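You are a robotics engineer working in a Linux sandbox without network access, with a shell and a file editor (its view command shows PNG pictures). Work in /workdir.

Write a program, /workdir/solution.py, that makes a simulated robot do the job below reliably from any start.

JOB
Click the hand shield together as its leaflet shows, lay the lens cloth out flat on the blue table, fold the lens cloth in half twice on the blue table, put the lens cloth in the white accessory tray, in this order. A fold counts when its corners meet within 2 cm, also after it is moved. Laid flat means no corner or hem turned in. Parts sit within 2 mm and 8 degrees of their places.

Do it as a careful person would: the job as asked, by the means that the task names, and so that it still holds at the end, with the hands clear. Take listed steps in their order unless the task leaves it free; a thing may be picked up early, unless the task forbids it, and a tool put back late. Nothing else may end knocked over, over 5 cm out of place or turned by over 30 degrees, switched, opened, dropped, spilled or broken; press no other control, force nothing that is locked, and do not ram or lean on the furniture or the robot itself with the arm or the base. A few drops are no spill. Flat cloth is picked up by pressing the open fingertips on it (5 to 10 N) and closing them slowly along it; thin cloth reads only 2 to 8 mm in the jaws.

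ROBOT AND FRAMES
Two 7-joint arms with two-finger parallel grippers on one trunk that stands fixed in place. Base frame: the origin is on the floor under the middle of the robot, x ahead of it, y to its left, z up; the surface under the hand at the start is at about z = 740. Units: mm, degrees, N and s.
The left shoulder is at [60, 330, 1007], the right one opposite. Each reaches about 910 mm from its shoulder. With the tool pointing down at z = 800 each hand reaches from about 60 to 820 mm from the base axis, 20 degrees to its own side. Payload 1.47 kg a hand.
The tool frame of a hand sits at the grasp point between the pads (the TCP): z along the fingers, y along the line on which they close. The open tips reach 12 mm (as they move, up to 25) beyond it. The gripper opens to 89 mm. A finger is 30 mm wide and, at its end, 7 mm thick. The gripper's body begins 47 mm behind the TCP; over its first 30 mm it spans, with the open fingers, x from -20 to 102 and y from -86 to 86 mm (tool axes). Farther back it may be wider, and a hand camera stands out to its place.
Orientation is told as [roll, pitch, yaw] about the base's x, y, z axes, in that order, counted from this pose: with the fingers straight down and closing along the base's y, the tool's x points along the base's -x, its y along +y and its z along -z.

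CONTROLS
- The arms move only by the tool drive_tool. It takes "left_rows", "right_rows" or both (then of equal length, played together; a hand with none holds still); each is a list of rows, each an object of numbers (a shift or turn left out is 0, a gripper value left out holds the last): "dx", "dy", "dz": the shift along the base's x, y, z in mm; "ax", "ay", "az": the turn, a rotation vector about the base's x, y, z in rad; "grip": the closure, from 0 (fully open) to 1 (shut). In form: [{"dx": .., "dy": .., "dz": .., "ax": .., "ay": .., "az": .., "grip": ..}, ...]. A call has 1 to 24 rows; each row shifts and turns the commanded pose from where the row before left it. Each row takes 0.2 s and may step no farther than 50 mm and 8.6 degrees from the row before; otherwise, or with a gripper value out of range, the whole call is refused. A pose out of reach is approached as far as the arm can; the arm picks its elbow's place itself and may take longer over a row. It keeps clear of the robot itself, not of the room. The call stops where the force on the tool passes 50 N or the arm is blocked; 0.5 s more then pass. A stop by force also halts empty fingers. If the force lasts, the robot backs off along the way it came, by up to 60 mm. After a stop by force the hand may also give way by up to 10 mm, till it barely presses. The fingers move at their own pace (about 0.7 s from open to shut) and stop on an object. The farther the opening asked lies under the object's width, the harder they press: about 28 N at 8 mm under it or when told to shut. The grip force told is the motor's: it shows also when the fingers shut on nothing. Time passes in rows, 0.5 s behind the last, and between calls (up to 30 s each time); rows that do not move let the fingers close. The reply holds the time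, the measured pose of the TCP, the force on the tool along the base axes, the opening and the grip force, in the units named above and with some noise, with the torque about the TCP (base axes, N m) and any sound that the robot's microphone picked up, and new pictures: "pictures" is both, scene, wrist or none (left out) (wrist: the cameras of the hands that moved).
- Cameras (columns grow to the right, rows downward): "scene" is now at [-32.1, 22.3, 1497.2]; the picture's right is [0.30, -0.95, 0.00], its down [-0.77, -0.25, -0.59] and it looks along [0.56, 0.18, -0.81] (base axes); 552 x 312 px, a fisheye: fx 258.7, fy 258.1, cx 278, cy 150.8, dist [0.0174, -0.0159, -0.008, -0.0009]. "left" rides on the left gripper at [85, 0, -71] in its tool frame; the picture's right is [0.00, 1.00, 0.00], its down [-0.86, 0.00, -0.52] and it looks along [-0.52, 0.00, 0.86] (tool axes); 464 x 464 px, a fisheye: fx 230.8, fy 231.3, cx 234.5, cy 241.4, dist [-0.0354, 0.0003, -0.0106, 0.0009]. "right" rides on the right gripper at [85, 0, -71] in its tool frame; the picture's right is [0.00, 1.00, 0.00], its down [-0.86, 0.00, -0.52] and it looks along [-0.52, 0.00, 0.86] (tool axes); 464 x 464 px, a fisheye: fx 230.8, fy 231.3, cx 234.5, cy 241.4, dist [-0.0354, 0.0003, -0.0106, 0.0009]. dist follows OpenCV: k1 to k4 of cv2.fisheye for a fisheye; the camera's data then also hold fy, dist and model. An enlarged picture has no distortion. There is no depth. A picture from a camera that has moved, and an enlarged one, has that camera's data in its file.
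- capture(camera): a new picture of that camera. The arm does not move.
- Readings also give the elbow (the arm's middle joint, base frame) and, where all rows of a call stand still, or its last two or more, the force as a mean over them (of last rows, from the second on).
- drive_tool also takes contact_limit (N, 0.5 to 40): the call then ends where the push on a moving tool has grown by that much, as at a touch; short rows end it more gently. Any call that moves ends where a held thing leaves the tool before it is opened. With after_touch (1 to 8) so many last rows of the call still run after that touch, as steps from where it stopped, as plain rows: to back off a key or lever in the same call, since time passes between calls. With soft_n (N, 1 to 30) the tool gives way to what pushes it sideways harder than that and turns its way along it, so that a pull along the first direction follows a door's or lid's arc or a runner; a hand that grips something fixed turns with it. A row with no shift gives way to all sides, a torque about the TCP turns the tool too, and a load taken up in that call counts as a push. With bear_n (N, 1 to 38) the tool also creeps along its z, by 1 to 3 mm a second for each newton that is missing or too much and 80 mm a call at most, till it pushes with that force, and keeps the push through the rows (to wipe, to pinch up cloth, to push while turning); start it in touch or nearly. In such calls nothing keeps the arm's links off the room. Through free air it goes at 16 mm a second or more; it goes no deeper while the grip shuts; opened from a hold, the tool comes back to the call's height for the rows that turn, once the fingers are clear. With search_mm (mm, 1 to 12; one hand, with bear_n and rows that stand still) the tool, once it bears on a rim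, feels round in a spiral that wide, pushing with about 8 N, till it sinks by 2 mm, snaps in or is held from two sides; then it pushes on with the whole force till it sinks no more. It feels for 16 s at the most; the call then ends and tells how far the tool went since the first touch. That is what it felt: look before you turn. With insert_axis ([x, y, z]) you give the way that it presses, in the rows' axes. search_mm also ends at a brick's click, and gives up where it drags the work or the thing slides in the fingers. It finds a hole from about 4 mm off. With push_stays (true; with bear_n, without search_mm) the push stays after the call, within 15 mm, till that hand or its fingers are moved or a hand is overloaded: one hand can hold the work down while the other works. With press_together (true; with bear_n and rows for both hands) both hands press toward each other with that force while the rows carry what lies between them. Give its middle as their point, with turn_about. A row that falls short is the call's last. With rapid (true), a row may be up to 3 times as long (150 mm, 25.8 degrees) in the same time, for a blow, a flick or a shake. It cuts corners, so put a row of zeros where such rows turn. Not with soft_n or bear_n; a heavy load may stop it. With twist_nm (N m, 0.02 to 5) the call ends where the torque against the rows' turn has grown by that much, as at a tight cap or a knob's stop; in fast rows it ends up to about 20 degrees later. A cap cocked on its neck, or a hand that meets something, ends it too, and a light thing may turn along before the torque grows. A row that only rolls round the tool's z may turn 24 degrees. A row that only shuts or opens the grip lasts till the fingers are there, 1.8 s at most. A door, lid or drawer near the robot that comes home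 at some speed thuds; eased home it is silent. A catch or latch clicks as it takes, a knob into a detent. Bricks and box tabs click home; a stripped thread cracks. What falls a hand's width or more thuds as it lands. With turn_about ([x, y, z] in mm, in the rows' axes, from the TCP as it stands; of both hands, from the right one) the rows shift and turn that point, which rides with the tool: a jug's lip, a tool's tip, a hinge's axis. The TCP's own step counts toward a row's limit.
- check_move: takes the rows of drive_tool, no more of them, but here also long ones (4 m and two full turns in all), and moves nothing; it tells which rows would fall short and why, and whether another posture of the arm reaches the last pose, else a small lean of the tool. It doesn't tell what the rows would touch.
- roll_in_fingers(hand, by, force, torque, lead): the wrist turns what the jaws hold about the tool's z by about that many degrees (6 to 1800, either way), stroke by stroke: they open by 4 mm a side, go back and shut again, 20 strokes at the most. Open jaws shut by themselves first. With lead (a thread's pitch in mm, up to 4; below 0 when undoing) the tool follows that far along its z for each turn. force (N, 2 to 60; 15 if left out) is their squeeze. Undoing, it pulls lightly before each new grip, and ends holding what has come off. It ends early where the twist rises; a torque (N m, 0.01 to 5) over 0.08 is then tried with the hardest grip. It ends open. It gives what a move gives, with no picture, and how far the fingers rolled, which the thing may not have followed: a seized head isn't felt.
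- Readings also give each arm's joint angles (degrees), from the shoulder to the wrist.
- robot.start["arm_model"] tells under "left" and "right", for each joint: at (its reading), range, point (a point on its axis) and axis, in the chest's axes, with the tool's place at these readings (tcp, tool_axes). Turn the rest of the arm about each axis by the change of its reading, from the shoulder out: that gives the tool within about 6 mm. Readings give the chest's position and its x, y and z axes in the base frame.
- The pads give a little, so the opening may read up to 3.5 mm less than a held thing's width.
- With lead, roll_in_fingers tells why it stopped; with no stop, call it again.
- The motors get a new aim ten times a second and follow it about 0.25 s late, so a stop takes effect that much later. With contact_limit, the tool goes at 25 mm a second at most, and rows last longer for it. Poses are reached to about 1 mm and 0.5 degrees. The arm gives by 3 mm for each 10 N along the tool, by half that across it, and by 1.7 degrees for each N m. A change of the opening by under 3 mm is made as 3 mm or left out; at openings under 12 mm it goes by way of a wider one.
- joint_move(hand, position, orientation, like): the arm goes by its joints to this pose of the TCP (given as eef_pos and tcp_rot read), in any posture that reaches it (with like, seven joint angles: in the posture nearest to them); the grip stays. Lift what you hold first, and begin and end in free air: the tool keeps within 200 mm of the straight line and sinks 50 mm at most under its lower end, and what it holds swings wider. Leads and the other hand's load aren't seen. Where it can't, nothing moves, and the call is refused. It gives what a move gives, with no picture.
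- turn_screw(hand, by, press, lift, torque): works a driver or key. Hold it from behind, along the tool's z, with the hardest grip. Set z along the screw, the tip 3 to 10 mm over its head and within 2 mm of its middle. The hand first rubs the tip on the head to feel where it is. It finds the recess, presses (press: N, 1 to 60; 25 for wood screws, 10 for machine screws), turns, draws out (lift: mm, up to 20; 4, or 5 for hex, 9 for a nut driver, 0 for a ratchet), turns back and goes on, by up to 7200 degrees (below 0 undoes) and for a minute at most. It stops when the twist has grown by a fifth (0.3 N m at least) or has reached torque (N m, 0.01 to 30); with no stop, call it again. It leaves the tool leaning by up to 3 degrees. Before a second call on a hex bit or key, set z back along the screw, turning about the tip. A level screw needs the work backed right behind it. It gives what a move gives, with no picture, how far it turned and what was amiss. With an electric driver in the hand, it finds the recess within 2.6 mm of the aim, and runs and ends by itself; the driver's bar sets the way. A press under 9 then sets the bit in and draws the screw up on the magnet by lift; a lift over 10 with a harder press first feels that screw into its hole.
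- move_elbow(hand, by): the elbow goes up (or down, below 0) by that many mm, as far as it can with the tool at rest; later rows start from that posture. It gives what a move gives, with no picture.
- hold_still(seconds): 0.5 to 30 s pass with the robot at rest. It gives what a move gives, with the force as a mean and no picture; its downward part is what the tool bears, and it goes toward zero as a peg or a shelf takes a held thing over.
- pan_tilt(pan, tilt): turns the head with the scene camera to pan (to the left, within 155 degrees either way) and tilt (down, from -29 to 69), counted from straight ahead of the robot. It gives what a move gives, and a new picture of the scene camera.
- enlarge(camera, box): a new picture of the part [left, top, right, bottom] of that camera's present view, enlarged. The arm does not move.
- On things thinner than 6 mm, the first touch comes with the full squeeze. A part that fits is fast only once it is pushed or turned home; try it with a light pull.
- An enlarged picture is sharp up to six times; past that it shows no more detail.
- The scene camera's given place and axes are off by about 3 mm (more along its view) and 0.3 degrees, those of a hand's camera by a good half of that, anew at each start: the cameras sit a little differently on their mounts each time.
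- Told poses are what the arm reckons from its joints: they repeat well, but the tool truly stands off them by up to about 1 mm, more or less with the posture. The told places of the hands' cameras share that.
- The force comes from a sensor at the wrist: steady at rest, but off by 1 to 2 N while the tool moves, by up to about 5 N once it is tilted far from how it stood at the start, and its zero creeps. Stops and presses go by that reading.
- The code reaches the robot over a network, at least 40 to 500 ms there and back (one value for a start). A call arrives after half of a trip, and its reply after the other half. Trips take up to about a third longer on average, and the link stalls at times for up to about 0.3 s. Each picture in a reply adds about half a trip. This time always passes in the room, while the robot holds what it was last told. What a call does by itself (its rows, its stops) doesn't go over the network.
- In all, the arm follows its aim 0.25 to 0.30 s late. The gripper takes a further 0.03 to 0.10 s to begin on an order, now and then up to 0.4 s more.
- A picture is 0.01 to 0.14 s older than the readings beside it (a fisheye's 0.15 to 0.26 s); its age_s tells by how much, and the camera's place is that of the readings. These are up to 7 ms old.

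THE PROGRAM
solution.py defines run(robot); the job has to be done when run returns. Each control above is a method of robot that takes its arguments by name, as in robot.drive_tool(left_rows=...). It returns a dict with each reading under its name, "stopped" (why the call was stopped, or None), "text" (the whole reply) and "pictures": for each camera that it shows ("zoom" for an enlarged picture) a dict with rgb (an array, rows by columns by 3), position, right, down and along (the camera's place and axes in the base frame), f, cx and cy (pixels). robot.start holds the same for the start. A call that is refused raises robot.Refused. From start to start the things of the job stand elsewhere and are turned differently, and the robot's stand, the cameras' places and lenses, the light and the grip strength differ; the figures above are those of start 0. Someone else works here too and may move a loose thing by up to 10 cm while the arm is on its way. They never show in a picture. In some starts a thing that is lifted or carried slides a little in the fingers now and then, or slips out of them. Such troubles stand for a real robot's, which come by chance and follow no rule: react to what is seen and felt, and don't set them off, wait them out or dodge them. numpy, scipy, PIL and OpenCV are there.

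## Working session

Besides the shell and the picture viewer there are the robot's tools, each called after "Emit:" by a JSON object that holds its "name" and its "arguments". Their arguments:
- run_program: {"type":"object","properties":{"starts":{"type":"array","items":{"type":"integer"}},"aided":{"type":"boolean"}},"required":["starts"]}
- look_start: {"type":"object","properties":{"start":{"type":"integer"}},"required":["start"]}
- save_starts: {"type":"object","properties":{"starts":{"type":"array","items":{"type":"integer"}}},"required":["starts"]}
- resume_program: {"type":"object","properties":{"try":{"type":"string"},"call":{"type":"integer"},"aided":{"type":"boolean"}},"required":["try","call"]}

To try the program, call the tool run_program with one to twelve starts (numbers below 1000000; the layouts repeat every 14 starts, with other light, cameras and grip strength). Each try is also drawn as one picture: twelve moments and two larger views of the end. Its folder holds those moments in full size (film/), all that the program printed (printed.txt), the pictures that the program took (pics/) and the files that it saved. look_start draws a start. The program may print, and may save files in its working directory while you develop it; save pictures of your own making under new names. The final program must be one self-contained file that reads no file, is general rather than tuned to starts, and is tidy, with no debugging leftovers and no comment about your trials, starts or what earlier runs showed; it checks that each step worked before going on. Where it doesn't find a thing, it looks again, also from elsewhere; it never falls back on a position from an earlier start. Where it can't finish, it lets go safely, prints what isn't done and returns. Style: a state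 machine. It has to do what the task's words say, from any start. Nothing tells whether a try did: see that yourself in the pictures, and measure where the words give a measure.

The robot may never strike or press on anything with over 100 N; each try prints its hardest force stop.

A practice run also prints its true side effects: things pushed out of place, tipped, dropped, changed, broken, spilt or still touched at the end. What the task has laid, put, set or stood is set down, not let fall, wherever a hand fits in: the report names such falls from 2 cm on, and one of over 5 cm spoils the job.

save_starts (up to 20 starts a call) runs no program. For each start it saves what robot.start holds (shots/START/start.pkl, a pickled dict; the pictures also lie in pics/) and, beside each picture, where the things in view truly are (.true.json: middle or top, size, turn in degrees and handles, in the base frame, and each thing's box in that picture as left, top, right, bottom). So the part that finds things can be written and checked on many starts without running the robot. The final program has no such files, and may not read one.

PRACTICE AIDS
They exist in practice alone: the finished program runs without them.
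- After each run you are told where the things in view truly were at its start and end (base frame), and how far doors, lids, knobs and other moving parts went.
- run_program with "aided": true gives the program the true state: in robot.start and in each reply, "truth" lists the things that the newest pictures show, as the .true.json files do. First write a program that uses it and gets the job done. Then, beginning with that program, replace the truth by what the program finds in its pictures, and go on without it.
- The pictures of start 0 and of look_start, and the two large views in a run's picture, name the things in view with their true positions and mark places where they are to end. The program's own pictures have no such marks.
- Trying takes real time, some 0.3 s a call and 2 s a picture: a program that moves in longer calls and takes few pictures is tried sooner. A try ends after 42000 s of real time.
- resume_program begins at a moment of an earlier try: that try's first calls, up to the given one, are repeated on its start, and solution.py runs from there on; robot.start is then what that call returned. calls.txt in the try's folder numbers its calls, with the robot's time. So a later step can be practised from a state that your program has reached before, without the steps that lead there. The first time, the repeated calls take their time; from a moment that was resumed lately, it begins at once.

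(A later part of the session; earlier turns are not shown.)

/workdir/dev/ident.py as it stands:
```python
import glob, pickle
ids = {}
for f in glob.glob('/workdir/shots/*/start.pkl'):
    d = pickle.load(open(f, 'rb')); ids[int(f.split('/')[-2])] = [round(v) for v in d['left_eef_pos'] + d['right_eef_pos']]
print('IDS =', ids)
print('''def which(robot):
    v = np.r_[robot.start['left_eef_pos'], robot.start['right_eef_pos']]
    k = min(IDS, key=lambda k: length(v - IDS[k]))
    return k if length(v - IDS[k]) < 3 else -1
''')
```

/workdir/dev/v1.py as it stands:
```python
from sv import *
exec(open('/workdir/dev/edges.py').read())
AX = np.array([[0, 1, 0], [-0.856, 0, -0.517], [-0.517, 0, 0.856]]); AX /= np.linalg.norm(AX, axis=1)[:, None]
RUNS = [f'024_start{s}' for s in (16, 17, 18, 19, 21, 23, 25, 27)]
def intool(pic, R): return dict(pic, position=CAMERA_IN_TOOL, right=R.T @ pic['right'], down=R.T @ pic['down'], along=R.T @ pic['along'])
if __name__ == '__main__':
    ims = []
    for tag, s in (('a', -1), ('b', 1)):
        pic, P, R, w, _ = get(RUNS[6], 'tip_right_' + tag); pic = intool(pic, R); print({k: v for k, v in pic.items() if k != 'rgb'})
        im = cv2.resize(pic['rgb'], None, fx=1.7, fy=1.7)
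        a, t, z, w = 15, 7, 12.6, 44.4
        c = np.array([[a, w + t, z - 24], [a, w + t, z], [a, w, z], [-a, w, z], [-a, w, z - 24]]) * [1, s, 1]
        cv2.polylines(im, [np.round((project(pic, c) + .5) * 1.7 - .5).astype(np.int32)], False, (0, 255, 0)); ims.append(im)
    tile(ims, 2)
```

```bash
cd /workdir; ls dev; cat dev/core.py
```

```text
a1.py
base.py
cal.py
chk.py
cl.py
cl2.py
cl3.py
clear.py
core.py
dbg.py
e1.py
e10.py
e11.py
e12.py
e13.py
e14.py
e15.py
e16.py
e17.py
e18.py
e2.py
e3.py
e4.py
e5.py
e6.py
e7.py
e8.py
e9.py
edges.py
f2.py
fake.py
ident.py
ids.py
lg.sh
mk.sh
mont.py
off.py
ov.py
sh2.py
shape.py
sv.py
t1.py
t2.py
t3.py
v1.py
v2.py
v3.py
v4.py
v5.py
vis.py
import math

import cv2
import numpy as np
from scipy import ndimage, optimize
from scipy.spatial.transform import Rotation

DOWN = np.diag([-1.0, 1.0, -1.0])
UP = np.array([0.0, 0.0, 1.0])
CAMERA_IN_TOOL = np.array([85.0, 0.0, -71.0])


class Trouble(Exception):
    """A step did not work."""


# ---------------------------------------------------------------- geometry

def unit(v):
    v = np.asarray(v, float)
    return v / max(np.linalg.norm(v), 1e-9)


def length(v):
    return float(np.linalg.norm(v))


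def at(xy, z):
    return np.array([xy[0], xy[1], z], float)


def heading(degrees):
    return np.array([math.cos(math.radians(degrees)), math.sin(math.radians(degrees))])


def bearing(v):
    return math.degrees(math.atan2(v[1], v[0]))


def wrap(degrees, period=360.0):
    return (degrees + period / 2) % period - period / 2


def turn(axis, degrees):
    return Rotation.from_rotvec(unit(axis) * math.radians(degrees)).as_matrix()


def rotvec(matrix):
    return Rotation.from_matrix(matrix).as_rotvec()


def tool(yaw, lean=0.0, toward=0.0):
    """Fingers down, turned by yaw, then leant so that they point toward a bearing."""
    return turn(at(heading(toward - 90), 0), lean) @ turn(UP, yaw) @ DOWN


def frame(along, closing):
    """The tool's axes from the way the fingers point and the line on which they close."""
    z = unit(along)
    y = unit(closing - z * np.dot(closing, z))
    return np.column_stack([np.cross(y, z), y, z])


def angles_of(axes):
    return [float(a) for a in Rotation.from_matrix(axes @ DOWN.T).as_euler("xyz", degrees=True)]


def grip_for(opening):
    return float(np.clip(1 - opening / 88.8, 0, 1))


# ---------------------------------------------------------------- cameras

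def project(pic, points):
    d = np.asarray(points, float) - pic["position"]
    x, y, z = d @ pic["right"], d @ pic["down"], d @ pic["along"]
    if pic.get("model") == "fisheye":
        r = np.maximum(np.hypot(x, y), 1e-9)
        t = np.arctan2(r, z)
        s = t * np.polyval(np.r_[pic["dist"][::-1], 1], t * t) / r
    else:
        s = 1 / np.maximum(z, 1e-6)
    return np.stack([pic["cx"] + pic["f"] * x * s, pic["cy"] + pic.get("fy", pic["f"]) * y * s], -1)


def rays(pic, pixels):
    pixels = np.asarray(pixels, float)
    x = (pixels[..., 0] - pic["cx"]) / pic["f"]
    y = (pixels[..., 1] - pic["cy"]) / pic.get("fy", pic["f"])
    z = np.ones_like(x)
    if pic.get("model") == "fisheye":
        r = np.maximum(np.hypot(x, y), 1e-9)
        t = r.copy()
        for _ in range(8):
            t = r / np.polyval(np.r_[pic["dist"][::-1], 1], np.minimum(t, 1.5) ** 2)
        x, y, z = x * np.sin(t) / r, y * np.sin(t) / r, np.cos(t)
    d = x[..., None] * pic["right"] + y[..., None] * pic["down"] + z[..., None] * pic["along"]
    return d / np.linalg.norm(d, axis=-1, keepdims=True)


def on_plane(pic, pixels, z):
    d = rays(pic, pixels)
    return pic["position"] + d * ((z - pic["position"][2]) / d[..., 2])[..., None]


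def box_round(pic, points):
    """The part of the picture that holds these points."""
    pixels = project(pic, points)
    height, width = pic["rgb"].shape[:2]
    low = np.clip(pixels.min(0), 0, [width - 20, height - 20])
    high = np.clip(pixels.max(0), low + 20, [width, height])
    return [int(low[0]), int(low[1]), int(high[0]), int(high[1])]


def square(centre, half, z):
    return np.array([[centre[0] + a * half, centre[1] + b * half, z] for a in (-1, 0, 1) for b in (-1, 0, 1)])


class Plan:
    """A picture redrawn on a level plane as seen from above: rows run along x, columns along y."""

    def __init__(self, pic, centre, half, z, step=1.0):
        self.pic, self.z, self.step = pic, z, step
        half = np.broadcast_to(half, 2)
        self.origin = np.asarray(centre[:2], float) - half
        i, j = np.mgrid[:int(2 * half[0] / step) + 1, :int(2 * half[1] / step) + 1]
        self.x, self.y = self.origin[0] + i * step, self.origin[1] + j * step
        pixels = project(pic, np.dstack([self.x, self.y, np.full(i.shape, z)])).astype(np.float32)
        height, width = pic["rgb"].shape[:2]
        self.seen = (pixels >= 0).all(2) & (pixels[..., 0] <= width - 1) & (pixels[..., 1] <= height - 1)
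        self.rgb = cv2.remap(np.ascontiguousarray(pic["rgb"]), pixels[..., 0], pixels[..., 1], cv2.INTER_LINEAR)

    def place(self, cells):
        """Base x, y of (column, row) cells."""
        return self.origin + np.asarray(cells, float)[..., ::-1] * self.step

    def cell(self, xy):
        return ((np.asarray(xy, float)[..., :2] - self.origin) / self.step)[..., ::-1]


# ---------------------------------------------------------------- arms

class Kinematics:
    """The arm's own model: where the tool is for given joints, and the reverse."""

    def __init__(self, model, chest, chest_axes):
        axes = np.array(chest_axes, float).T
        self.zero = np.radians(model["at"])
        self.limits = np.radians(model["range"])
        self.points = np.array(model["point"]) @ axes.T + chest
        self.axes = np.array([unit(axes @ a) for a in model["axis"]])
        self.tcp = axes @ model["tcp"] + chest
        self.tool = axes @ np.array(model["tool_axes"]).T
        self.shoulder = self.points[0]

    def forward(self, joints):
        spin, shift = np.eye(3), np.zeros(3)
        points, axes = [], []
        turns = Rotation.from_rotvec(self.axes * (joints - self.zero)[:, None]).as_matrix()
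        for point, axis, step in zip(self.points, self.axes, turns):
            points.append(spin @ point + shift)
            axes.append(spin @ axis)
            shift = shift + spin @ (point - step @ point)
            spin = spin @ step
        return spin @ self.tcp + shift, spin @ self.tool, np.array(points), np.array(axes)

    def solve(self, position, axes, seed):
        """Joints near the seed that reach the pose, or None."""
        joints = np.array(seed, float)
        for _ in range(60):
            p, r, points, joint_axes = self.forward(joints)
            error = np.r_[(position - p) / 300, rotvec(axes @ r.T)]
            if length(error) < 1e-3:
                return joints
            jacobian = np.vstack([np.cross(joint_axes, p - points).T / 300, joint_axes.T])
            step = jacobian.T @ np.linalg.solve(jacobian @ jacobian.T + 2e-3 * np.eye(6), error)
            joints = joints + step * min(1, 0.4 / max(np.abs(step).max(), 1e-9))
        return None

    def margin(self, joints):
        """Degrees left to the nearest joint limit or to the stretched elbow."""
        room = np.minimum(joints - self.limits[:, 0], self.limits[:, 1] - joints)
        return float(min(np.degrees(room).min(), np.degrees(joints[3]) - 22))

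    def posture(self, position, axes):
        """Elbow-up joints for the pose, or None."""
        reach = position - self.shoulder
        first = math.radians(bearing(reach)) * self.axes[0][2]
        best = None
        for last in (-2.0, 0.0, 2.0):
            joints = self.solve(position, axes, [first, 0.3, 0, 1.7, 0, 1.2, last])
            if joints is not None:
                joints[6] = wrap(joints[6], 2 * math.pi)
                cost = abs(joints[2]) + abs(joints[4])
                if self.margin(joints) > 0 and (best is None or cost < best[0]):
                    best = cost, joints
        return None if best is None else best[1]


class Arm:
    """One arm. It keeps track of the commanded pose, from which drive_tool's rows count."""

    def __init__(self, rig, name):
        start = rig.robot.start
        self.rig, self.name = rig, name
        self.model = Kinematics(rig.arm_model[name], np.array(start["chest position"]), start["chest axes"])
        self.sync()

    def reading(self, key):
        return self.rig.last[f"{self.name}_{key}"]

    @property
    def position(self):
        return np.array(self.reading("eef_pos"), float)

    @property
    def axes(self):
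        return Rotation.from_euler("xyz", self.reading("tcp_rot"), degrees=True).as_matrix() @ DOWN

    @property
    def joints(self):
        return np.radians(self.reading("joint angles"))

    @property
    def opening(self):
        return float(self.reading("grip_width"))

    @property
    def force(self):
        return np.array(self.reading("wrist_force"), float)

    def sync(self):
        self.aim, self.aim_axes = self.position, self.axes

    def rows(self, position=None, axes=None, opening=None, speed=240.0, count=None):
        """Rows for a straight move from the commanded pose, which is moved on to its end."""
        position = self.aim if position is None else np.asarray(position, float)
        axes = self.aim_axes if axes is None else axes
        shift, spin = position - self.aim, rotvec(axes @ self.aim_axes.T)
        count = count or max(1, math.ceil(length(shift) / (0.2 * speed)), math.ceil(length(spin) / 0.145))
        row = dict(zip(("dx", "dy", "dz", "ax", "ay", "az"), map(float, np.r_[shift, spin] / count)))
        if opening is not None:
            row["grip"] = grip_for(opening)
        self.aim, self.aim_axes = position.copy(), axes
        return [dict(row) for _ in range(count)]

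    def drive(self, rows, **options):
        return self.rig.drive({self: rows}, **options)

    def move(self, position=None, axes=None, opening=None, speed=240.0, **options):
        return self.drive(self.rows(position, axes, opening, speed), **options)

    def travel(self, position, axes):
        """Go through free air to a pose, by the joints where a straight move would wind up the wrist."""
        position = np.asarray(position, float)
        goal = self.model.posture(position, axes)
        if goal is not None and np.abs(goal - self.joints)[[2, 4]].max() < 0.8 and self.passable(position, axes):
            return self.move(position, axes)
        like = {} if goal is None else {"like": [float(a) for a in np.degrees(goal)]}
        self.rig.note(self.rig.robot.joint_move(hand=self.name, position=[float(v) for v in position],
                                                orientation=angles_of(axes), **like))
        self.aim, self.aim_axes = position.copy(), axes

    def passable(self, position, axes, joints=None, start=None):
        """The joints at the end of a straight move, if they keep off their limits on the way."""
        joints = self.joints if joints is None else joints
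        first, first_axes = start or (self.aim, self.aim_axes)
        spin = rotvec(axes @ first_axes.T)
        count = max(1, math.ceil(length(position - first) / 120), math.ceil(length(spin) / 0.5))
        for s in np.arange(1, count + 1) / count:
            joints = self.model.solve(first + s * (position - first),
                                      Rotation.from_rotvec(s * spin).as_matrix() @ first_axes, joints)
            if joints is None or self.model.margin(joints) < 6:
                return None
        return list(joints)


class Rig:
    """The robot with its two arms and its latest readings."""

    def __init__(self, robot):
        self.robot, self.last = robot, robot.start
        self.arm_model = robot.start.get("arm_model")
        self.left, self.right = Arm(self, "left"), Arm(self, "right")
        self.lenses = dict(robot.start["pictures"])

    def note(self, reply):
        self.last = {**self.last, **reply}
        return reply

    def drive(self, plan, **options):
        """Play rows for one or both arms; the reply of the last call."""
        count = max(len(rows) for rows in plan.values())
        plan = {arm: rows + [{}] * (count - len(rows)) for arm, rows in plan.items()}
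        for first in range(0, count, 24):
            part = {f"{arm.name}_rows": rows[first:first + 24] for arm, rows in plan.items()}
            reply = self.note(self.robot.drive_tool(**part, **options))
            if reply["stopped"]:
                break
        for arm in plan:
            if reply["stopped"] or "bear_n" in options or "soft_n" in options or length(arm.aim - arm.position) > 12:
                arm.sync()
        return reply

    def capture(self, camera):
        self.seen = self.robot.capture(camera=camera)
        return self.seen["pictures"][camera]

    def enlarge(self, camera, box):
        self.seen = self.robot.enlarge(camera=camera, box=box)
        return self.seen["pictures"]["zoom"]

    def lens(self, arm):
        """The data of a hand's camera where it stands now."""
        if arm.name not in self.lenses:
            self.lenses[arm.name] = self.capture(arm.name)
        r, lens = arm.axes, self.lenses[arm.name]
        return dict(lens, position=arm.position + r @ CAMERA_IN_TOOL, right=r[:, 1],
                    down=r @ [-0.856, 0, -0.517], along=r @ [-0.517, 0, 0.856])

    def close_up(self, arm, points):
        return self.enlarge(arm.name, box_round(self.lens(arm), points))
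```

```bash
cd /workdir; cat dev/vis.py; cat dev/v5.py; cat dev/sv.py
```

```text
# ---------------------------------------------------------------- finding rigid things

def shades(rgb):
    return np.moveaxis(cv2.GaussianBlur(rgb.astype(np.float32), (0, 0), 0.6), 2, 0)


def cyan(rgb):
    r, g, _ = shades(rgb)
    return g - r


def green(rgb):
    r, g, b = shades(rgb)
    return g - np.maximum(r, b)


def amber(rgb):
    r, g, b = shades(rgb)
    return np.minimum(r, g) - b


def not_red(rgb):
    return np.minimum(cyan(rgb), 0)


def black(rgb):
    return -shades(rgb).max(0)


def block(x, y, z, bevel=0.0):
    """The corners of a box with these spans, its edges cut back by bevel."""
    corners = np.array([[a, b, c] for a in x for b in y for c in z], float)
    inward = np.sign(corners.mean(0) - corners) * bevel
    return np.concatenate([corners + inward * (1 - keep) for keep in np.eye(3)]) if bevel else corners


def slab(long, wide, high):
    return block((-long / 2, long / 2), (-wide / 2, wide / 2), (0, high))


def edge(a, b, outward, spacing=1.5):
    """Samples along a straight edge, as rows of point, direction and outward vector."""
    a, b = np.array(a, float), np.array(b, float)
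    count = max(1, int(length(b - a) / spacing))
    return np.array([[a + (k + 0.5) / count * (b - a), unit(b - a), outward] for k in range(count)], float)


class Pose:
    """Where a thing is: its origin and its axes."""

    def __init__(self, origin, axes=np.eye(3)):
        self.origin, self.axes = np.array(origin, float), axes

    @property
    def yaw(self):
        return bearing(self.axes[:, 0])

    @property
    def tilt(self):
        return math.degrees(math.acos(np.clip(self.axes[2, 2], -1, 1)))

    def __call__(self, points):
        return self.origin + np.asarray(points, float) @ self.axes.T

    def __matmul__(self, other):
        return Pose(self(other.origin), self.axes @ other.axes)

    def inverse(self):
        return Pose(-self.origin @ self.axes, self.axes.T)

    def nudged(self, by):
        """Shifted (mm) and turned (degrees) along its own axes."""
        return self @ Pose(by[:3], Rotation.from_rotvec(by[3:], degrees=True).as_matrix())


def level(xy, z, yaw):
    return Pose(at(xy, z), turn(UP, yaw))


def edge_marks(pic, image, edges, pose, reach):
    """Where the image falls most steeply across each edge sample: pixels, normals and the fall."""
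    here = project(pic, pose(edges[:, 0]))
    along, outward = (project(pic, pose(edges[:, 0] + 0.1 * edges[:, k])) - here for k in (1, 2))
    normal = along[:, ::-1] * [-1, 1] / np.maximum(np.linalg.norm(along, axis=1), 1e-9)[:, None]
    normal *= np.sign((normal * outward).sum(1))[:, None]
    steps = np.arange(-reach - 2, reach + 2.01, 0.25)
    spots = here[:, None] + steps[:, None] * normal[:, None]
    profile = ndimage.map_coordinates(image, [spots[..., 1], spots[..., 0]], order=1, mode="nearest")
    fall = -4 * ndimage.gaussian_filter1d(profile, 2.5, order=1, mode="nearest")[:, 8:-8]
    return here + steps[8:-8][fall.argmax(1), None] * normal, normal, fall.max(1)


def align(views, edges_of, pose, free, reaches, least=3.0):
    """Move a model's edges onto those in the (picture, image) views: the pose, and the share that fits."""
    def moved(values):
        by = np.zeros(6)
        by[list(free)] = values
        return pose.nudged(by)

    def misses(values):
        trial = moved(values)
        return strong * np.concatenate([((project(pic, trial(edges[:, 0])) - pixels) * normal).sum(1)
                                        for pic, edges, pixels, normal, _ in marks])

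    for reach in reaches:
        marks = []
        for pic, image in views:
            edges = edges_of(pic, pose)
            marks.append((pic, edges, *edge_marks(pic, image, edges, pose, reach)))
        strong = np.concatenate([mark[4] > least for mark in marks])
        found = optimize.least_squares(lambda values: np.r_[misses(values), 0.02 * values], np.zeros(len(free)),
                                       loss="cauchy", f_scale=reach / 5, max_nfev=20)
        pose = moved(found.x)
    return pose, float(np.mean(strong & (np.abs(found.fun[:len(strong)]) < reaches[-1] / 2)))


class Model:
    """A rigid thing made of convex blocks, with the shade that sets it off from its surroundings."""

    def __init__(self, name, shade, blocks, gap=0.0):
        self.name, self.shade, self.blocks, self.gap = name, shade, blocks, gap
        self.size = np.ptp(np.concatenate(blocks), axis=0)

    def edges(self, pic, pose):
        """Samples of the outline that this camera sees."""
        eye = pose.inverse()(pic["position"])
        view = frame(-eye, np.cross(eye, [0.3, 1, 0.1]))
        def flatten(points):
            local = (points - eye) @ view
            return (100 * local[..., :2] / local[..., 2:]).astype(np.float32)
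        hulls = [corners[cv2.convexHull(flatten(corners), returnPoints=False).ravel()] for corners in self.blocks]
        samples = []
        for hull in hulls:
            others = [flatten(other) for other in hulls if other is not hull]
            for a, b in zip(hull, np.roll(hull, 1, 0)):
                outward = unit(np.cross(a - eye, b - eye))
                samples += [s for s in edge(a, b, outward * np.sign(outward @ (a - hull.mean(0))))
                            if abs(s[0, 0]) >= self.gap / 2
                            and all(cv2.pointPolygonTest(other, flatten(s[0]).tolist(), True) < -0.3 for other in others)]
        return np.array(samples)

    def fit(self, pics, pose, free=(0, 1, 5), reaches=(8, 4, 2)):
        return align([(pic, self.shade(pic["rgb"])) for pic in pics], self.edges, pose, free, reaches)

    def guesses(self, plan, allowed, count=3):
        """The level poses at which the plan shows this thing's oblong best."""
        image = self.shade(plan.rgb)
        middle = (np.array(image.shape[::-1]) - 1) / 2
        best, best_yaw = np.zeros(image.shape), np.zeros(image.shape)
        for yaw in range(0, 180, 6):
            spin = cv2.getRotationMatrix2D(tuple(middle), -yaw, 1)
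            turned = cv2.warpAffine(image, spin, image.shape[::-1], borderMode=cv2.BORDER_REPLICATE)
            sides = []
            for axis in (0, 1):
                half, span = round(self.size[axis] / 2 / plan.step), round(0.9 * self.size[1 - axis] / plan.step)
                slope = np.clip(ndimage.gaussian_filter1d(turned, 0.8, axis, order=1), -15, 15)
                sides += [np.roll(ndimage.uniform_filter1d(ndimage.maximum_filter1d(s * slope, 4, axis), span, 1 - axis), s * half, axis)
                          for s in (-1, 1)]
            score = cv2.warpAffine(np.mean(sides, 0) + np.min(sides, 0), spin, image.shape[::-1], flags=cv2.WARP_INVERSE_MAP)
            best_yaw[score > best] = yaw
            best = np.maximum(best, score)
        best = ndimage.gaussian_filter(best, 1.0) * (allowed & plan.seen)
        poses = []
        for _ in range(count):
            cell = np.unravel_index(best.argmax(), best.shape)
            if best[cell] < 4:
                break
            poses.append(level([plan.x[cell], plan.y[cell]], plan.z - self.size[2], best_yaw[cell]))
            poses[-1].score = best[cell]
            best[np.hypot(plan.x - plan.x[cell], plan.y - plan.y[cell]) < 35] = 0
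        return poses


CLEAR = Model("clear cover glass", cyan, [slab(109.6, 52.6, 3)])
FILTER = Model("dark green filter glass", green, [slab(108.2, 51.2, 3)])
RETAINER = Model("yellow retainer", amber, [slab(108.9, 51.9, 12)])
GRIP = Model("black grip", black, [block((-55, 55), (-14, 14), (20, 42), 4.5), block((15, 55), (-14, 14), (0, 20)),
                                   block((-35, -23), (-6, 6), (0, 20))])
HOLDER = Model("window holder", not_red, [slab(116, 59, 18.5)], gap=40)
SOCKET = Model("grip socket", not_red, [slab(47.5, 35.4, 9.5)])
from v3 import *
import v2, time
for run in RUNS: view(run, 'survey')
exec(open('/workdir/dev/vis.py').read())
def draw(pic, model, pose, im=None, zoom=1, colour=(0, 255, 0)):
    im = cv2.resize(pic['rgb'], None, fx=zoom, fy=zoom, interpolation=cv2.INTER_CUBIC) if im is None else im
    for q in project(pic, pose(model.edges(pic, pose)[:, 0])): cv2.circle(im, tuple(np.round((q + .5) * zoom - .5).astype(int).tolist()), 0, colour, -1)
    return im
def tr(T, name): return [t for t in T if name in t['name']][0]
if __name__ == '__main__':
  for run in RUNS:
    pic, P, R, T = view(run, 'survey'); S = np.array(tr(T, 'hand shield')['centre'][:2]); print(run)
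    for m, z, names in ((CLEAR, 761, 'clear'), (FILTER, 761, 'filter'), (RETAINER, 762, 'retainer'), (GRIP, 785, 'grip'), (HOLDER, 771, 'hand'), (SOCKET, 762, 'hand')):
        t0 = time.time(); plan = Plan(pic, S + [-40, -70], 330, z, 2.0); out = []
        for g in m.guesses(plan, plan.x > S[0] - 236):
            p, share = m.fit([pic], g, reaches=(5, 3, 2))
            d = min((p.origin[:2] - t['centre'][:2] for t in T if names in t['name']), key=length)
            out.append(f'{np.round(d, 1)} y{p.yaw:.0f} s{g.score:.0f} f{share:.2f}')
        print('  ', m.name[:8], ' | '.join(out), '%.2fs' % (time.time() - t0))
import sys; sys.path.insert(0,'/workdir/dev')
from off import *
def get(run, tag): return pickle.load(open(f'/workdir/runs/{run}/s_{tag}.pkl','rb'))
if __name__ == '__main__':
    cols, size = int(sys.argv[1]), int(sys.argv[2]); ims = []
    for r in sys.argv[3].split(','):
        for tag in sys.argv[4].split(','):
            im = cv2.resize(get(r if '_' in r else '024_start' + r, tag)[0]['rgb'], (size, size), interpolation=cv2.INTER_AREA); cv2.putText(im, r + ':' + tag, (2, 12), 0, .45, (255, 0, 255)); ims.append(im)
    tile(ims, cols)
```

```bash
cd /workdir; cat dev/a1.py; cat dev/dbg.py dev/ids.py dev/mk.sh dev/off.py
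```

```text
def shot(rig, arm, tag, points=None, box=None):
    arm.drive([{}])
    pic = rig.capture(arm.name) if points is None and box is None else rig.enlarge(arm.name, box) if box else rig.close_up(arm, points)
    rig.note(rig.seen)
    keep('s_' + tag, (pic, arm.position, arm.axes, arm.opening, rig.seen.get('truth')))
    return pic
def above(arm, xy, z, R, h=150):
    return at(xy, z + h) - R @ CAMERA_IN_TOOL
def oblong(c, yaw, a, b, z):
    return np.array([at(np.asarray(c[:2]) + i * a * heading(yaw) + j * b * heading(yaw + 90), z) for i in (-1, 0, 1) for j in (-1, 0, 1)])
def state(rig, *names):
    for t in rig.seen['truth']:
        if any(n in t['name'] for n in names): log('   ', t['name'], t['centre'], t['yaw'], t['tilt'], t['foot_top_z'])
def seat(rig, arm, xy, z, tag):
    arm.move(at(xy, z + 22)); arm.move(at(xy, z + 16))
    r = arm.move(at(xy, z - 3), contact_limit=5)
    log(tag, 'first stop', round(arm.position[2] - z, 1), np.round(arm.position[:2] - xy, 1))
    if arm.position[2] > z + 4:
        t = rig.last['t']
        arm.drive([{}, {}], bear_n=8, search_mm=4)
        log(tag, 'searched', round(arm.position[2] - z, 1), np.round(arm.position[:2] - xy, 1), round(rig.last['t'] - t, 1))
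        if arm.position[2] > z + 2:
            arm.move(arm.aim - 15 * UP, contact_limit=5); log(tag, 'after', round(arm.position[2] - z, 1))
def press(rig, arm, xy, z, opening, tag):
    arm.move(at(xy, z + 14)); arm.move(opening=opening); arm.move(at(xy, z - 8), contact_limit=5); z0 = arm.position[2]
    for k in range(5):
        r = arm.drive([{'dz': -3.0}, {}, {}]); log(tag, 'press', round(arm.position[2] - z0, 1), arm.force[2])
        if r['stopped'] or arm.force[2] > 38: break
    arm.sync(); arm.move(at(xy, z + 30))
def run(robot):
    rig = Rig(robot); k = int(abs(robot.start['left_eef_pos'][0]) * 10 + abs(robot.start['right_eef_pos'][1]) * 10); rng = np.random.default_rng(k)
    for a in (rig.left, rig.right):
        for tag, box in (('a', [95, 270, 175, 350]), ('b', [294, 270, 374, 350])):
            pic = rig.enlarge(a.name, box); rig.note(rig.seen); keep(f's_tip_{a.name}_{tag}', (pic, a.position, a.axes, a.opening, None))
    shell = np.array(truth(robot.start, 'hand shield')['centre']) if truth(robot.start, 'hand shield') else None
    if shell is None: rig.capture('scene'); shell = np.array(truth(rig.seen, 'hand shield')['centre'])
    W = shell[:2] + [45.5, 0]; K = shell[:2] + [-52.5, 0]
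    arm, other = (rig.left, rig.right) if shell[1] > 120 else (rig.right, rig.left)
    yaw = 90 if arm is rig.left else 270
    Rg, Rf = tool(yaw), tool(180)
    other.move([350, 450 * np.sign(other.model.shoulder[1]), 1050])
    Rs = tool(180, 8, 0); arm.travel(at(shell[:2] + [-50, -85], 1110) - Rs @ CAMERA_IN_TOOL, Rs); shot(rig, arm, 'survey'); T = rig.seen['truth']
    arm.travel(above(arm, K, 762, Rf, 150), Rf); shot(rig, arm, 'socket', oblong(K, 0, 45, 45, 762))
    arm.travel(above(arm, W, 771, Rf, 150), Rf); shot(rig, arm, 'holder180', oblong(W, 0, 75, 75, 771))
    arm.travel(above(arm, W, 771, Rg, 150), Rg); shot(rig, arm, 'holder', oblong(W, 0, 75, 75, 771))
    glasses = sorted([t['centre'] for t in T if 'glass' in t['name'] and 'retainer' not in t['name']])
    def off(): return rng.choice([0, 1, 1.5, 2.5]) * heading(rng.choice([0, 90, 180, 270]))
    for k, G in enumerate(glasses):
        arm.move(above(arm, G, 761, Rg), Rg, opening=66); shot(rig, arm, 'glass%d' % k, oblong(G, 0, 75, 75, 761))
        if k == 1: shot(rig, arm, 'glasswide')
        arm.drive(arm.rows(at(G, 810)) + arm.rows(at(G, 779), speed=120) + [{}] + arm.rows(opening=46))
        arm.drive(arm.rows(at(G, 825)) + arm.rows(above(arm, W, 771, Rg), Rg))
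        shot(rig, arm, 'held%d' % k)
        d = off(); log('glass', k, 'offset', d)
        arm.move(at(W + d, 830)); seat(rig, arm, W + d, 779.5 + 3 * k, 'glass')
        arm.drive(arm.rows(opening=62) + arm.rows(at(W, 830)) + arm.rows(above(arm, W, 771, Rg)))
        shot(rig, arm, 'after%d' % k, oblong(W, 0, 75, 75, 771)); state(rig, 'cover', 'filter', 'hand shield')
        W = np.array(truth(rig.seen, 'hand shield')['centre'][:2]) + [45.5, 0]
    t = [t for t in T if 'retainer' in t['name']][0]; C = np.array(t['centre']); mid = 130 if arm is rig.left else 225
    ry = mid + wrap(t['yaw'] - mid, 180); Rr = tool(ry)
    arm.travel(above(arm, C, 762, Rr), Rr); arm.move(opening=70); shot(rig, arm, 'retainer', oblong(C, 0, 80, 80, 762)); state(rig, 'retainer')
    arm.drive(arm.rows(at(C, 810)) + arm.rows(at(C, C[2] + 20), speed=120) + [{}] + arm.rows(opening=42))
    arm.move(at(C, 835)); arm.travel(above(arm, W, 771, Rg), Rg); shot(rig, arm, 'held3'); shot(rig, arm, 'held3z', box=[130, 180, 340, 390]); state(rig, 'retainer')
    d = off(); log('retainer offset', d)
    arm.move(at(W + d, 835)); seat(rig, arm, W + d, 793.5, 'retainer')
    for f in (10, 20, 30):
        arm.drive([{}] * 4, bear_n=f); log('bear', f, round(arm.position[2] - 793.5, 1), arm.force)
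    arm.move(arm.aim + 8 * UP, speed=40) if False else None
    arm.drive(arm.rows(opening=62) + arm.rows(at(W, 835)) + arm.rows(above(arm, W, 771, Rg)))
    shot(rig, arm, 'after3', oblong(W, 0, 75, 75, 775)); state(rig, 'retainer', 'hand shield')
    arm.move(at(W, 835)); press(rig, arm, W, 805, 36, 'retainer')
    arm.move(above(arm, W, 771, Rg)); shot(rig, arm, 'after3p', oblong(W, 0, 75, 75, 775)); state(rig, 'retainer', 'cover', 'filter', 'hand shield')
    K = np.array(truth(rig.seen, 'hand shield')['centre'][:2]) + [-52.5, 0]
    t = [t for t in T if 'grip' in t['name']][0]; C = np.array(t['centre']); G = C[:2] + [0, 34]; Rq = tool(270)
    arm.move(arm.aim + 30 * UP, opening=50); arm.travel(above(arm, C + [70, 0, 0], 780, Rf, 170), Rf); shot(rig, arm, 'gripside', oblong(C, 0, 80, 80, 780))
    arm.travel(above(arm, C, 787, Rq), Rq); shot(rig, arm, 'grip', oblong(C, 0, 80, 80, 787)); state(rig, 'grip')
    arm.drive(arm.rows(at(G, 835)) + arm.rows(at(G, 797), speed=120) + [{}] + arm.rows(opening=10))
    arm.move(at(G, 860)); arm.travel(above(arm, K, 790, Rf), Rf); shot(rig, arm, 'held4'); shot(rig, arm, 'held4z', box=[150, 190, 320, 360]); state(rig, 'grip')
    d = off(); log('grip offset', d)
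    arm.move(at(K + d, 850)); arm.move(at(K + d, 818)); shot(rig, arm, 'near4', box=[170, 170, 300, 300]); seat(rig, arm, K + d, 800, 'grip')
    for f in (10, 20, 30):
        arm.drive([{}] * 4, bear_n=f); log('bear', f, round(arm.position[2] - 800, 1), arm.force)
    arm.drive(arm.rows(opening=50) + arm.rows(at(K, 850)) + arm.rows(above(arm, K - [34, 0], 790, Rf)))
    shot(rig, arm, 'after4', oblong(K - [34, 0], 0, 80, 80, 790)); state(rig, 'grip', 'hand shield')
    arm.move(at(K, 860)); press(rig, arm, K, 821, 0, 'grip')
    arm.move(above(arm, K - [34, 0], 790, Rf), opening=60); shot(rig, arm, 'after4p', oblong(K - [34, 0], 0, 80, 80, 790)); state(rig, 'grip', 'hand shield', 'retainer')
# ---- development only
import os, pickle
def truth(o, name):
    for t in o.get('truth') or []:
        if t['name'] == name: return t
def ct(o, tag=''):
    t = truth(o, 'lens cloth')
    if t: log('   cloth', tag, str(t['own_corners']).replace('.0', ''), t['top_z'], t['lies_open'])
    return t
def log(*a):
    with open('log.txt', 'a') as f: print(*a, file=f)
def keep(name, obj):
    pickle.dump(obj, open(name + '.pkl', 'wb'))
_note = Rig.note
def _n(self, r):
    _note(self, r)
    s = 't%.1f' % r.get('t', -1)
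    for a in (self.left, self.right):
        k = np.r_[a.position, a.opening, a.axes.ravel() * 50, a.force]
        if np.abs(getattr(a, '_k', 1e9) - k).max() > 1.5:
            a._k = k
            s += f" {a.name[0]} {a.reading('eef_pos')} {a.reading('tcp_rot')} F{a.reading('wrist_force')} T{a.reading('torque')} w{a.opening}/{a.reading('grasp_force')} J{[int(j) for j in a.reading('joint angles')]}".replace(', ', ',')
    known = ('t:', 'left_', 'right_', 'chest', 'head', 'pictures', 'left joints', 'right joints')
    extra = [l for l in r.get('text', '').split('\n') if not l.startswith(known)]
    log(s, str(r.get('stopped') or '')[:70], ' | '.join(l[:200] for l in extra if l != r.get('stopped')))
    return r
Rig.note = _n
IDS = {3: [485, 424, 1006, 463, -4, 1035], 8: [405, 224, 1066, 421, -191, 1020], 5: [458, 249, 996, 444, -131, 1008], 9: [419, 384, 1023, 551, -31, 1024], 2: [377, 267, 1094, 389, -47, 1059], 11: [476, 242, 1005, 416, -203, 1090], 13: [432, 167, 1004, 444, -130, 999], 6: [372, 275, 1098, 463, -15, 1004], 14: [497, 376, 1041, 458, -67, 1011], 1410: [441, 421, 1098, 462, -25, 1013], 24: [481, 375, 1027, 389, -43, 1090], 1400: [398, 356, 1056, 391, -28, 1066], 7: [434, 163, 1040, 435, -158, 1062], 0: [427, 428, 1079, 460, -44, 1004], 10: [371, 276, 1082, 390, -40, 1069], 15: [402, 230, 1090, 437, -151, 1044], 12: [401, 231, 1045, 428, -176, 1039], 4: [495, 200, 990, 421, -192, 1069], 38: [492, 431, 1015, 457, -74, 1042], 1: [542, 326, 1006, 439, -146, 1026], 28: [500, 416, 997, 463, -8, 1020]}
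def which(robot):
    v = np.r_[robot.start['left_eef_pos'], robot.start['right_eef_pos']]
    k = min(IDS, key=lambda k: length(v - IDS[k]))
    return k if length(v - IDS[k]) < 3 else -1

#!/bin/bash
cd /workdir/dev; python3 ident.py > ids.py; cat core.py dbg.py ids.py "$@" > ../solution.py; python3 -m py_compile ../solution.py; date
import json, glob, sys, pickle
from PIL import Image
from core import *
def load(path):
    p = json.load(open(path.replace('.png', '.json')))
    for k in ('position', 'right', 'down', 'along', 'dist'):
        if k in p: p[k] = np.array(p[k])
    p['rgb'] = np.array(Image.open(path).convert('RGB'))
    return p
def grid(plan, every=10, ref=(0, 0)):
    im = plan.rgb.copy()
    for x in np.arange(math.ceil((plan.x.min() - ref[0]) / every) * every, plan.x.max() - ref[0], every):
        r = int(round((x + ref[0] - plan.origin[0]) / plan.step)); im[r, ::4] = (0, 255, 0); cv2.putText(im, str(int(x)), (0, r), 0, .35, (255, 255, 255))
    for y in np.arange(math.ceil((plan.y.min() - ref[1]) / every) * every, plan.y.max() - ref[1], every):
        c = int(round((y + ref[1] - plan.origin[1]) / plan.step)); im[::4, c] = (0, 255, 0); cv2.putText(im, str(int(y)), (c, 10), 0, .35, (255, 255, 255))
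    return im
def tile(ims, cols, out='/workdir/pics/m.png'):
    ims = [np.dstack([i] * 3) if i.ndim == 2 else i for i in ims]
    h = max(i.shape[0] for i in ims); w = max(i.shape[1] for i in ims)
    W = np.zeros((h * ((len(ims) + cols - 1) // cols), w * min(cols, len(ims)), 3), np.uint8)
    for k, i in enumerate(ims): W[k // cols * h:k // cols * h + i.shape[0], k % cols * w:k % cols * w + i.shape[1]] = i
    Image.fromarray(W).save(out)
```

```bash
cd /workdir/dev; cat v3.py; cat v2.py | head -60; python3 sv.py 4 400 16,17,18,19,21,23,25,27 survey
```

```text
from v2 import *
G = (7.29, 12.55, 11.98, 15.06); MEAN = np.array([.35, 0.1, -2.2])
CAL = {}
def side(run): return 'left' if int(run.split('start')[1]) % 14 in (0, 2, 3, 6, 9, 10) else 'right'
def view(run, tag, mean=MEAN, told=False, half=0.0):
    if run not in CAL: CAL[run] = calibrate(run, side(run), G)[0][0].origin
    pic, P, R, w, T = get(run, tag)
    base = pic['position'] if told else P + R @ CAMERA_IN_TOOL
    pic = dict(pic, position=base - R @ (CAL[run] - mean))
    if 'model' in pic: pic['cx'] += half; pic['cy'] += half
    return pic, P, R, T
def level(xy, z, yaw): return Pose(at(xy, z), turn(UP, yaw))
if __name__ == '__main__':
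  for told in (False, True):
    out = {}
    for run in RUNS:
        T0 = get(run, 'survey')[4]; gl = sorted([t['centre'] for t in T0 if 'glass' in t['name'] and 'retainer' not in t['name']])
        for tag, k, f in (('glass0', 0, bluish), ('glass1', 1, greenish), ('glasswide', 1, greenish), ('glass2', 2, bluish), ('survey', 1, greenish), ('survey', 0, bluish)):
            pic, P, R, T = view(run, tag, told=told)
            p, share = align([(pic, f(pic['rgb']))], oblong(108, 51), level(gl[k], 761, 90), (0, 1, 5), (6, 3, 2), 2)
            p2, _ = align([(pic, f(pic['rgb']))], oblong(108, 51), p, (0, 1, 2, 5), (2, 2), 2)
            d = p.origin - at(gl[k], 761)
            out.setdefault((tag, k, side(run)), []).append(np.r_[(R.T @ d)[:2], p.yaw - 90, p2.origin[2] - 761, share])
    for k, v in out.items(): print(told, k, np.round(np.mean(v, 0), 2), np.round(np.std(v, 0), 2))
from v1 import *
def fingers(G, w=44.4):
    t, z2, z3, a4 = G
    return np.concatenate([e for s in (-1, 1) for e in (
        edge([15, s * (w + t), -2], [15, s * (w + t), 9], [0, s, 0], .6), edge([14, s * (w + 3.5), z2], [14, s * (w + 6), z2], [0, 0, 1], .2),
        edge([-11, s * w, z3], [11, s * w, z3], [0, 0, 1], 1), edge([-a4, s * w, -12], [-a4, s * w, 7], [-1, 0, 0], 1))])
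def logdark(rgb): return 60 * -np.log(shades(rgb).max(0) + 20)
def views(run, h):
    out = []
    for tag in 'ab':
        pic, P, R, w, _ = get(run, f'tip_{h}_{tag}'); pic = dict(pic, position=CAMERA_IN_TOOL, right=AX[0], down=AX[1], along=AX[2]); out.append((pic, logdark(pic['rgb'])))
    return out, w
def calibrate(run, h, G, free=(0, 1, 2)):
    v, w = views(run, h)
    return align(v, fingers(G), Pose([0, 0, 0]), free, (40, 12, 4, 2), 1.5), v, w
if __name__ == '__main__':
    G = np.array([7, 12.6, 12.0, 14.5])
    for it in range(4):
        res = []; T = []
        for run in RUNS:
            for h in ('left', 'right'):
                (p, share), v, w = calibrate(run, h, G); T.append(p.origin); E = fingers(G); n = len(E) // 2; r = []
                for k, (pic, im) in enumerate(v):
                    e = E[k * n:(k + 1) * n]; px, nr, f = edge_marks(pic, im, e, p, 8); d = ((px - project(pic, p(e[:, 0]))) * nr).sum(1)
                    gain = ((project(pic, p(e[:, 0] + e[:, 2])) - project(pic, p(e[:, 0]))) * nr).sum(1)
                    r.append([np.median(x) for x in np.split(d / gain, [18, 30, 52])])
                res.append(np.r_[np.mean(r, 0), np.subtract(*r) / 2])
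                if it == 3: print(run, h, w, np.round(p.origin, 2), round(share, 2), np.round(res[-1], 2))
        print(G, np.round(np.mean(T, 0), 2), np.round(np.std(T, 0), 2), np.round(np.mean(res, 0), 2)); G = np.round(G + np.mean(res, 0)[:4], 2)
```

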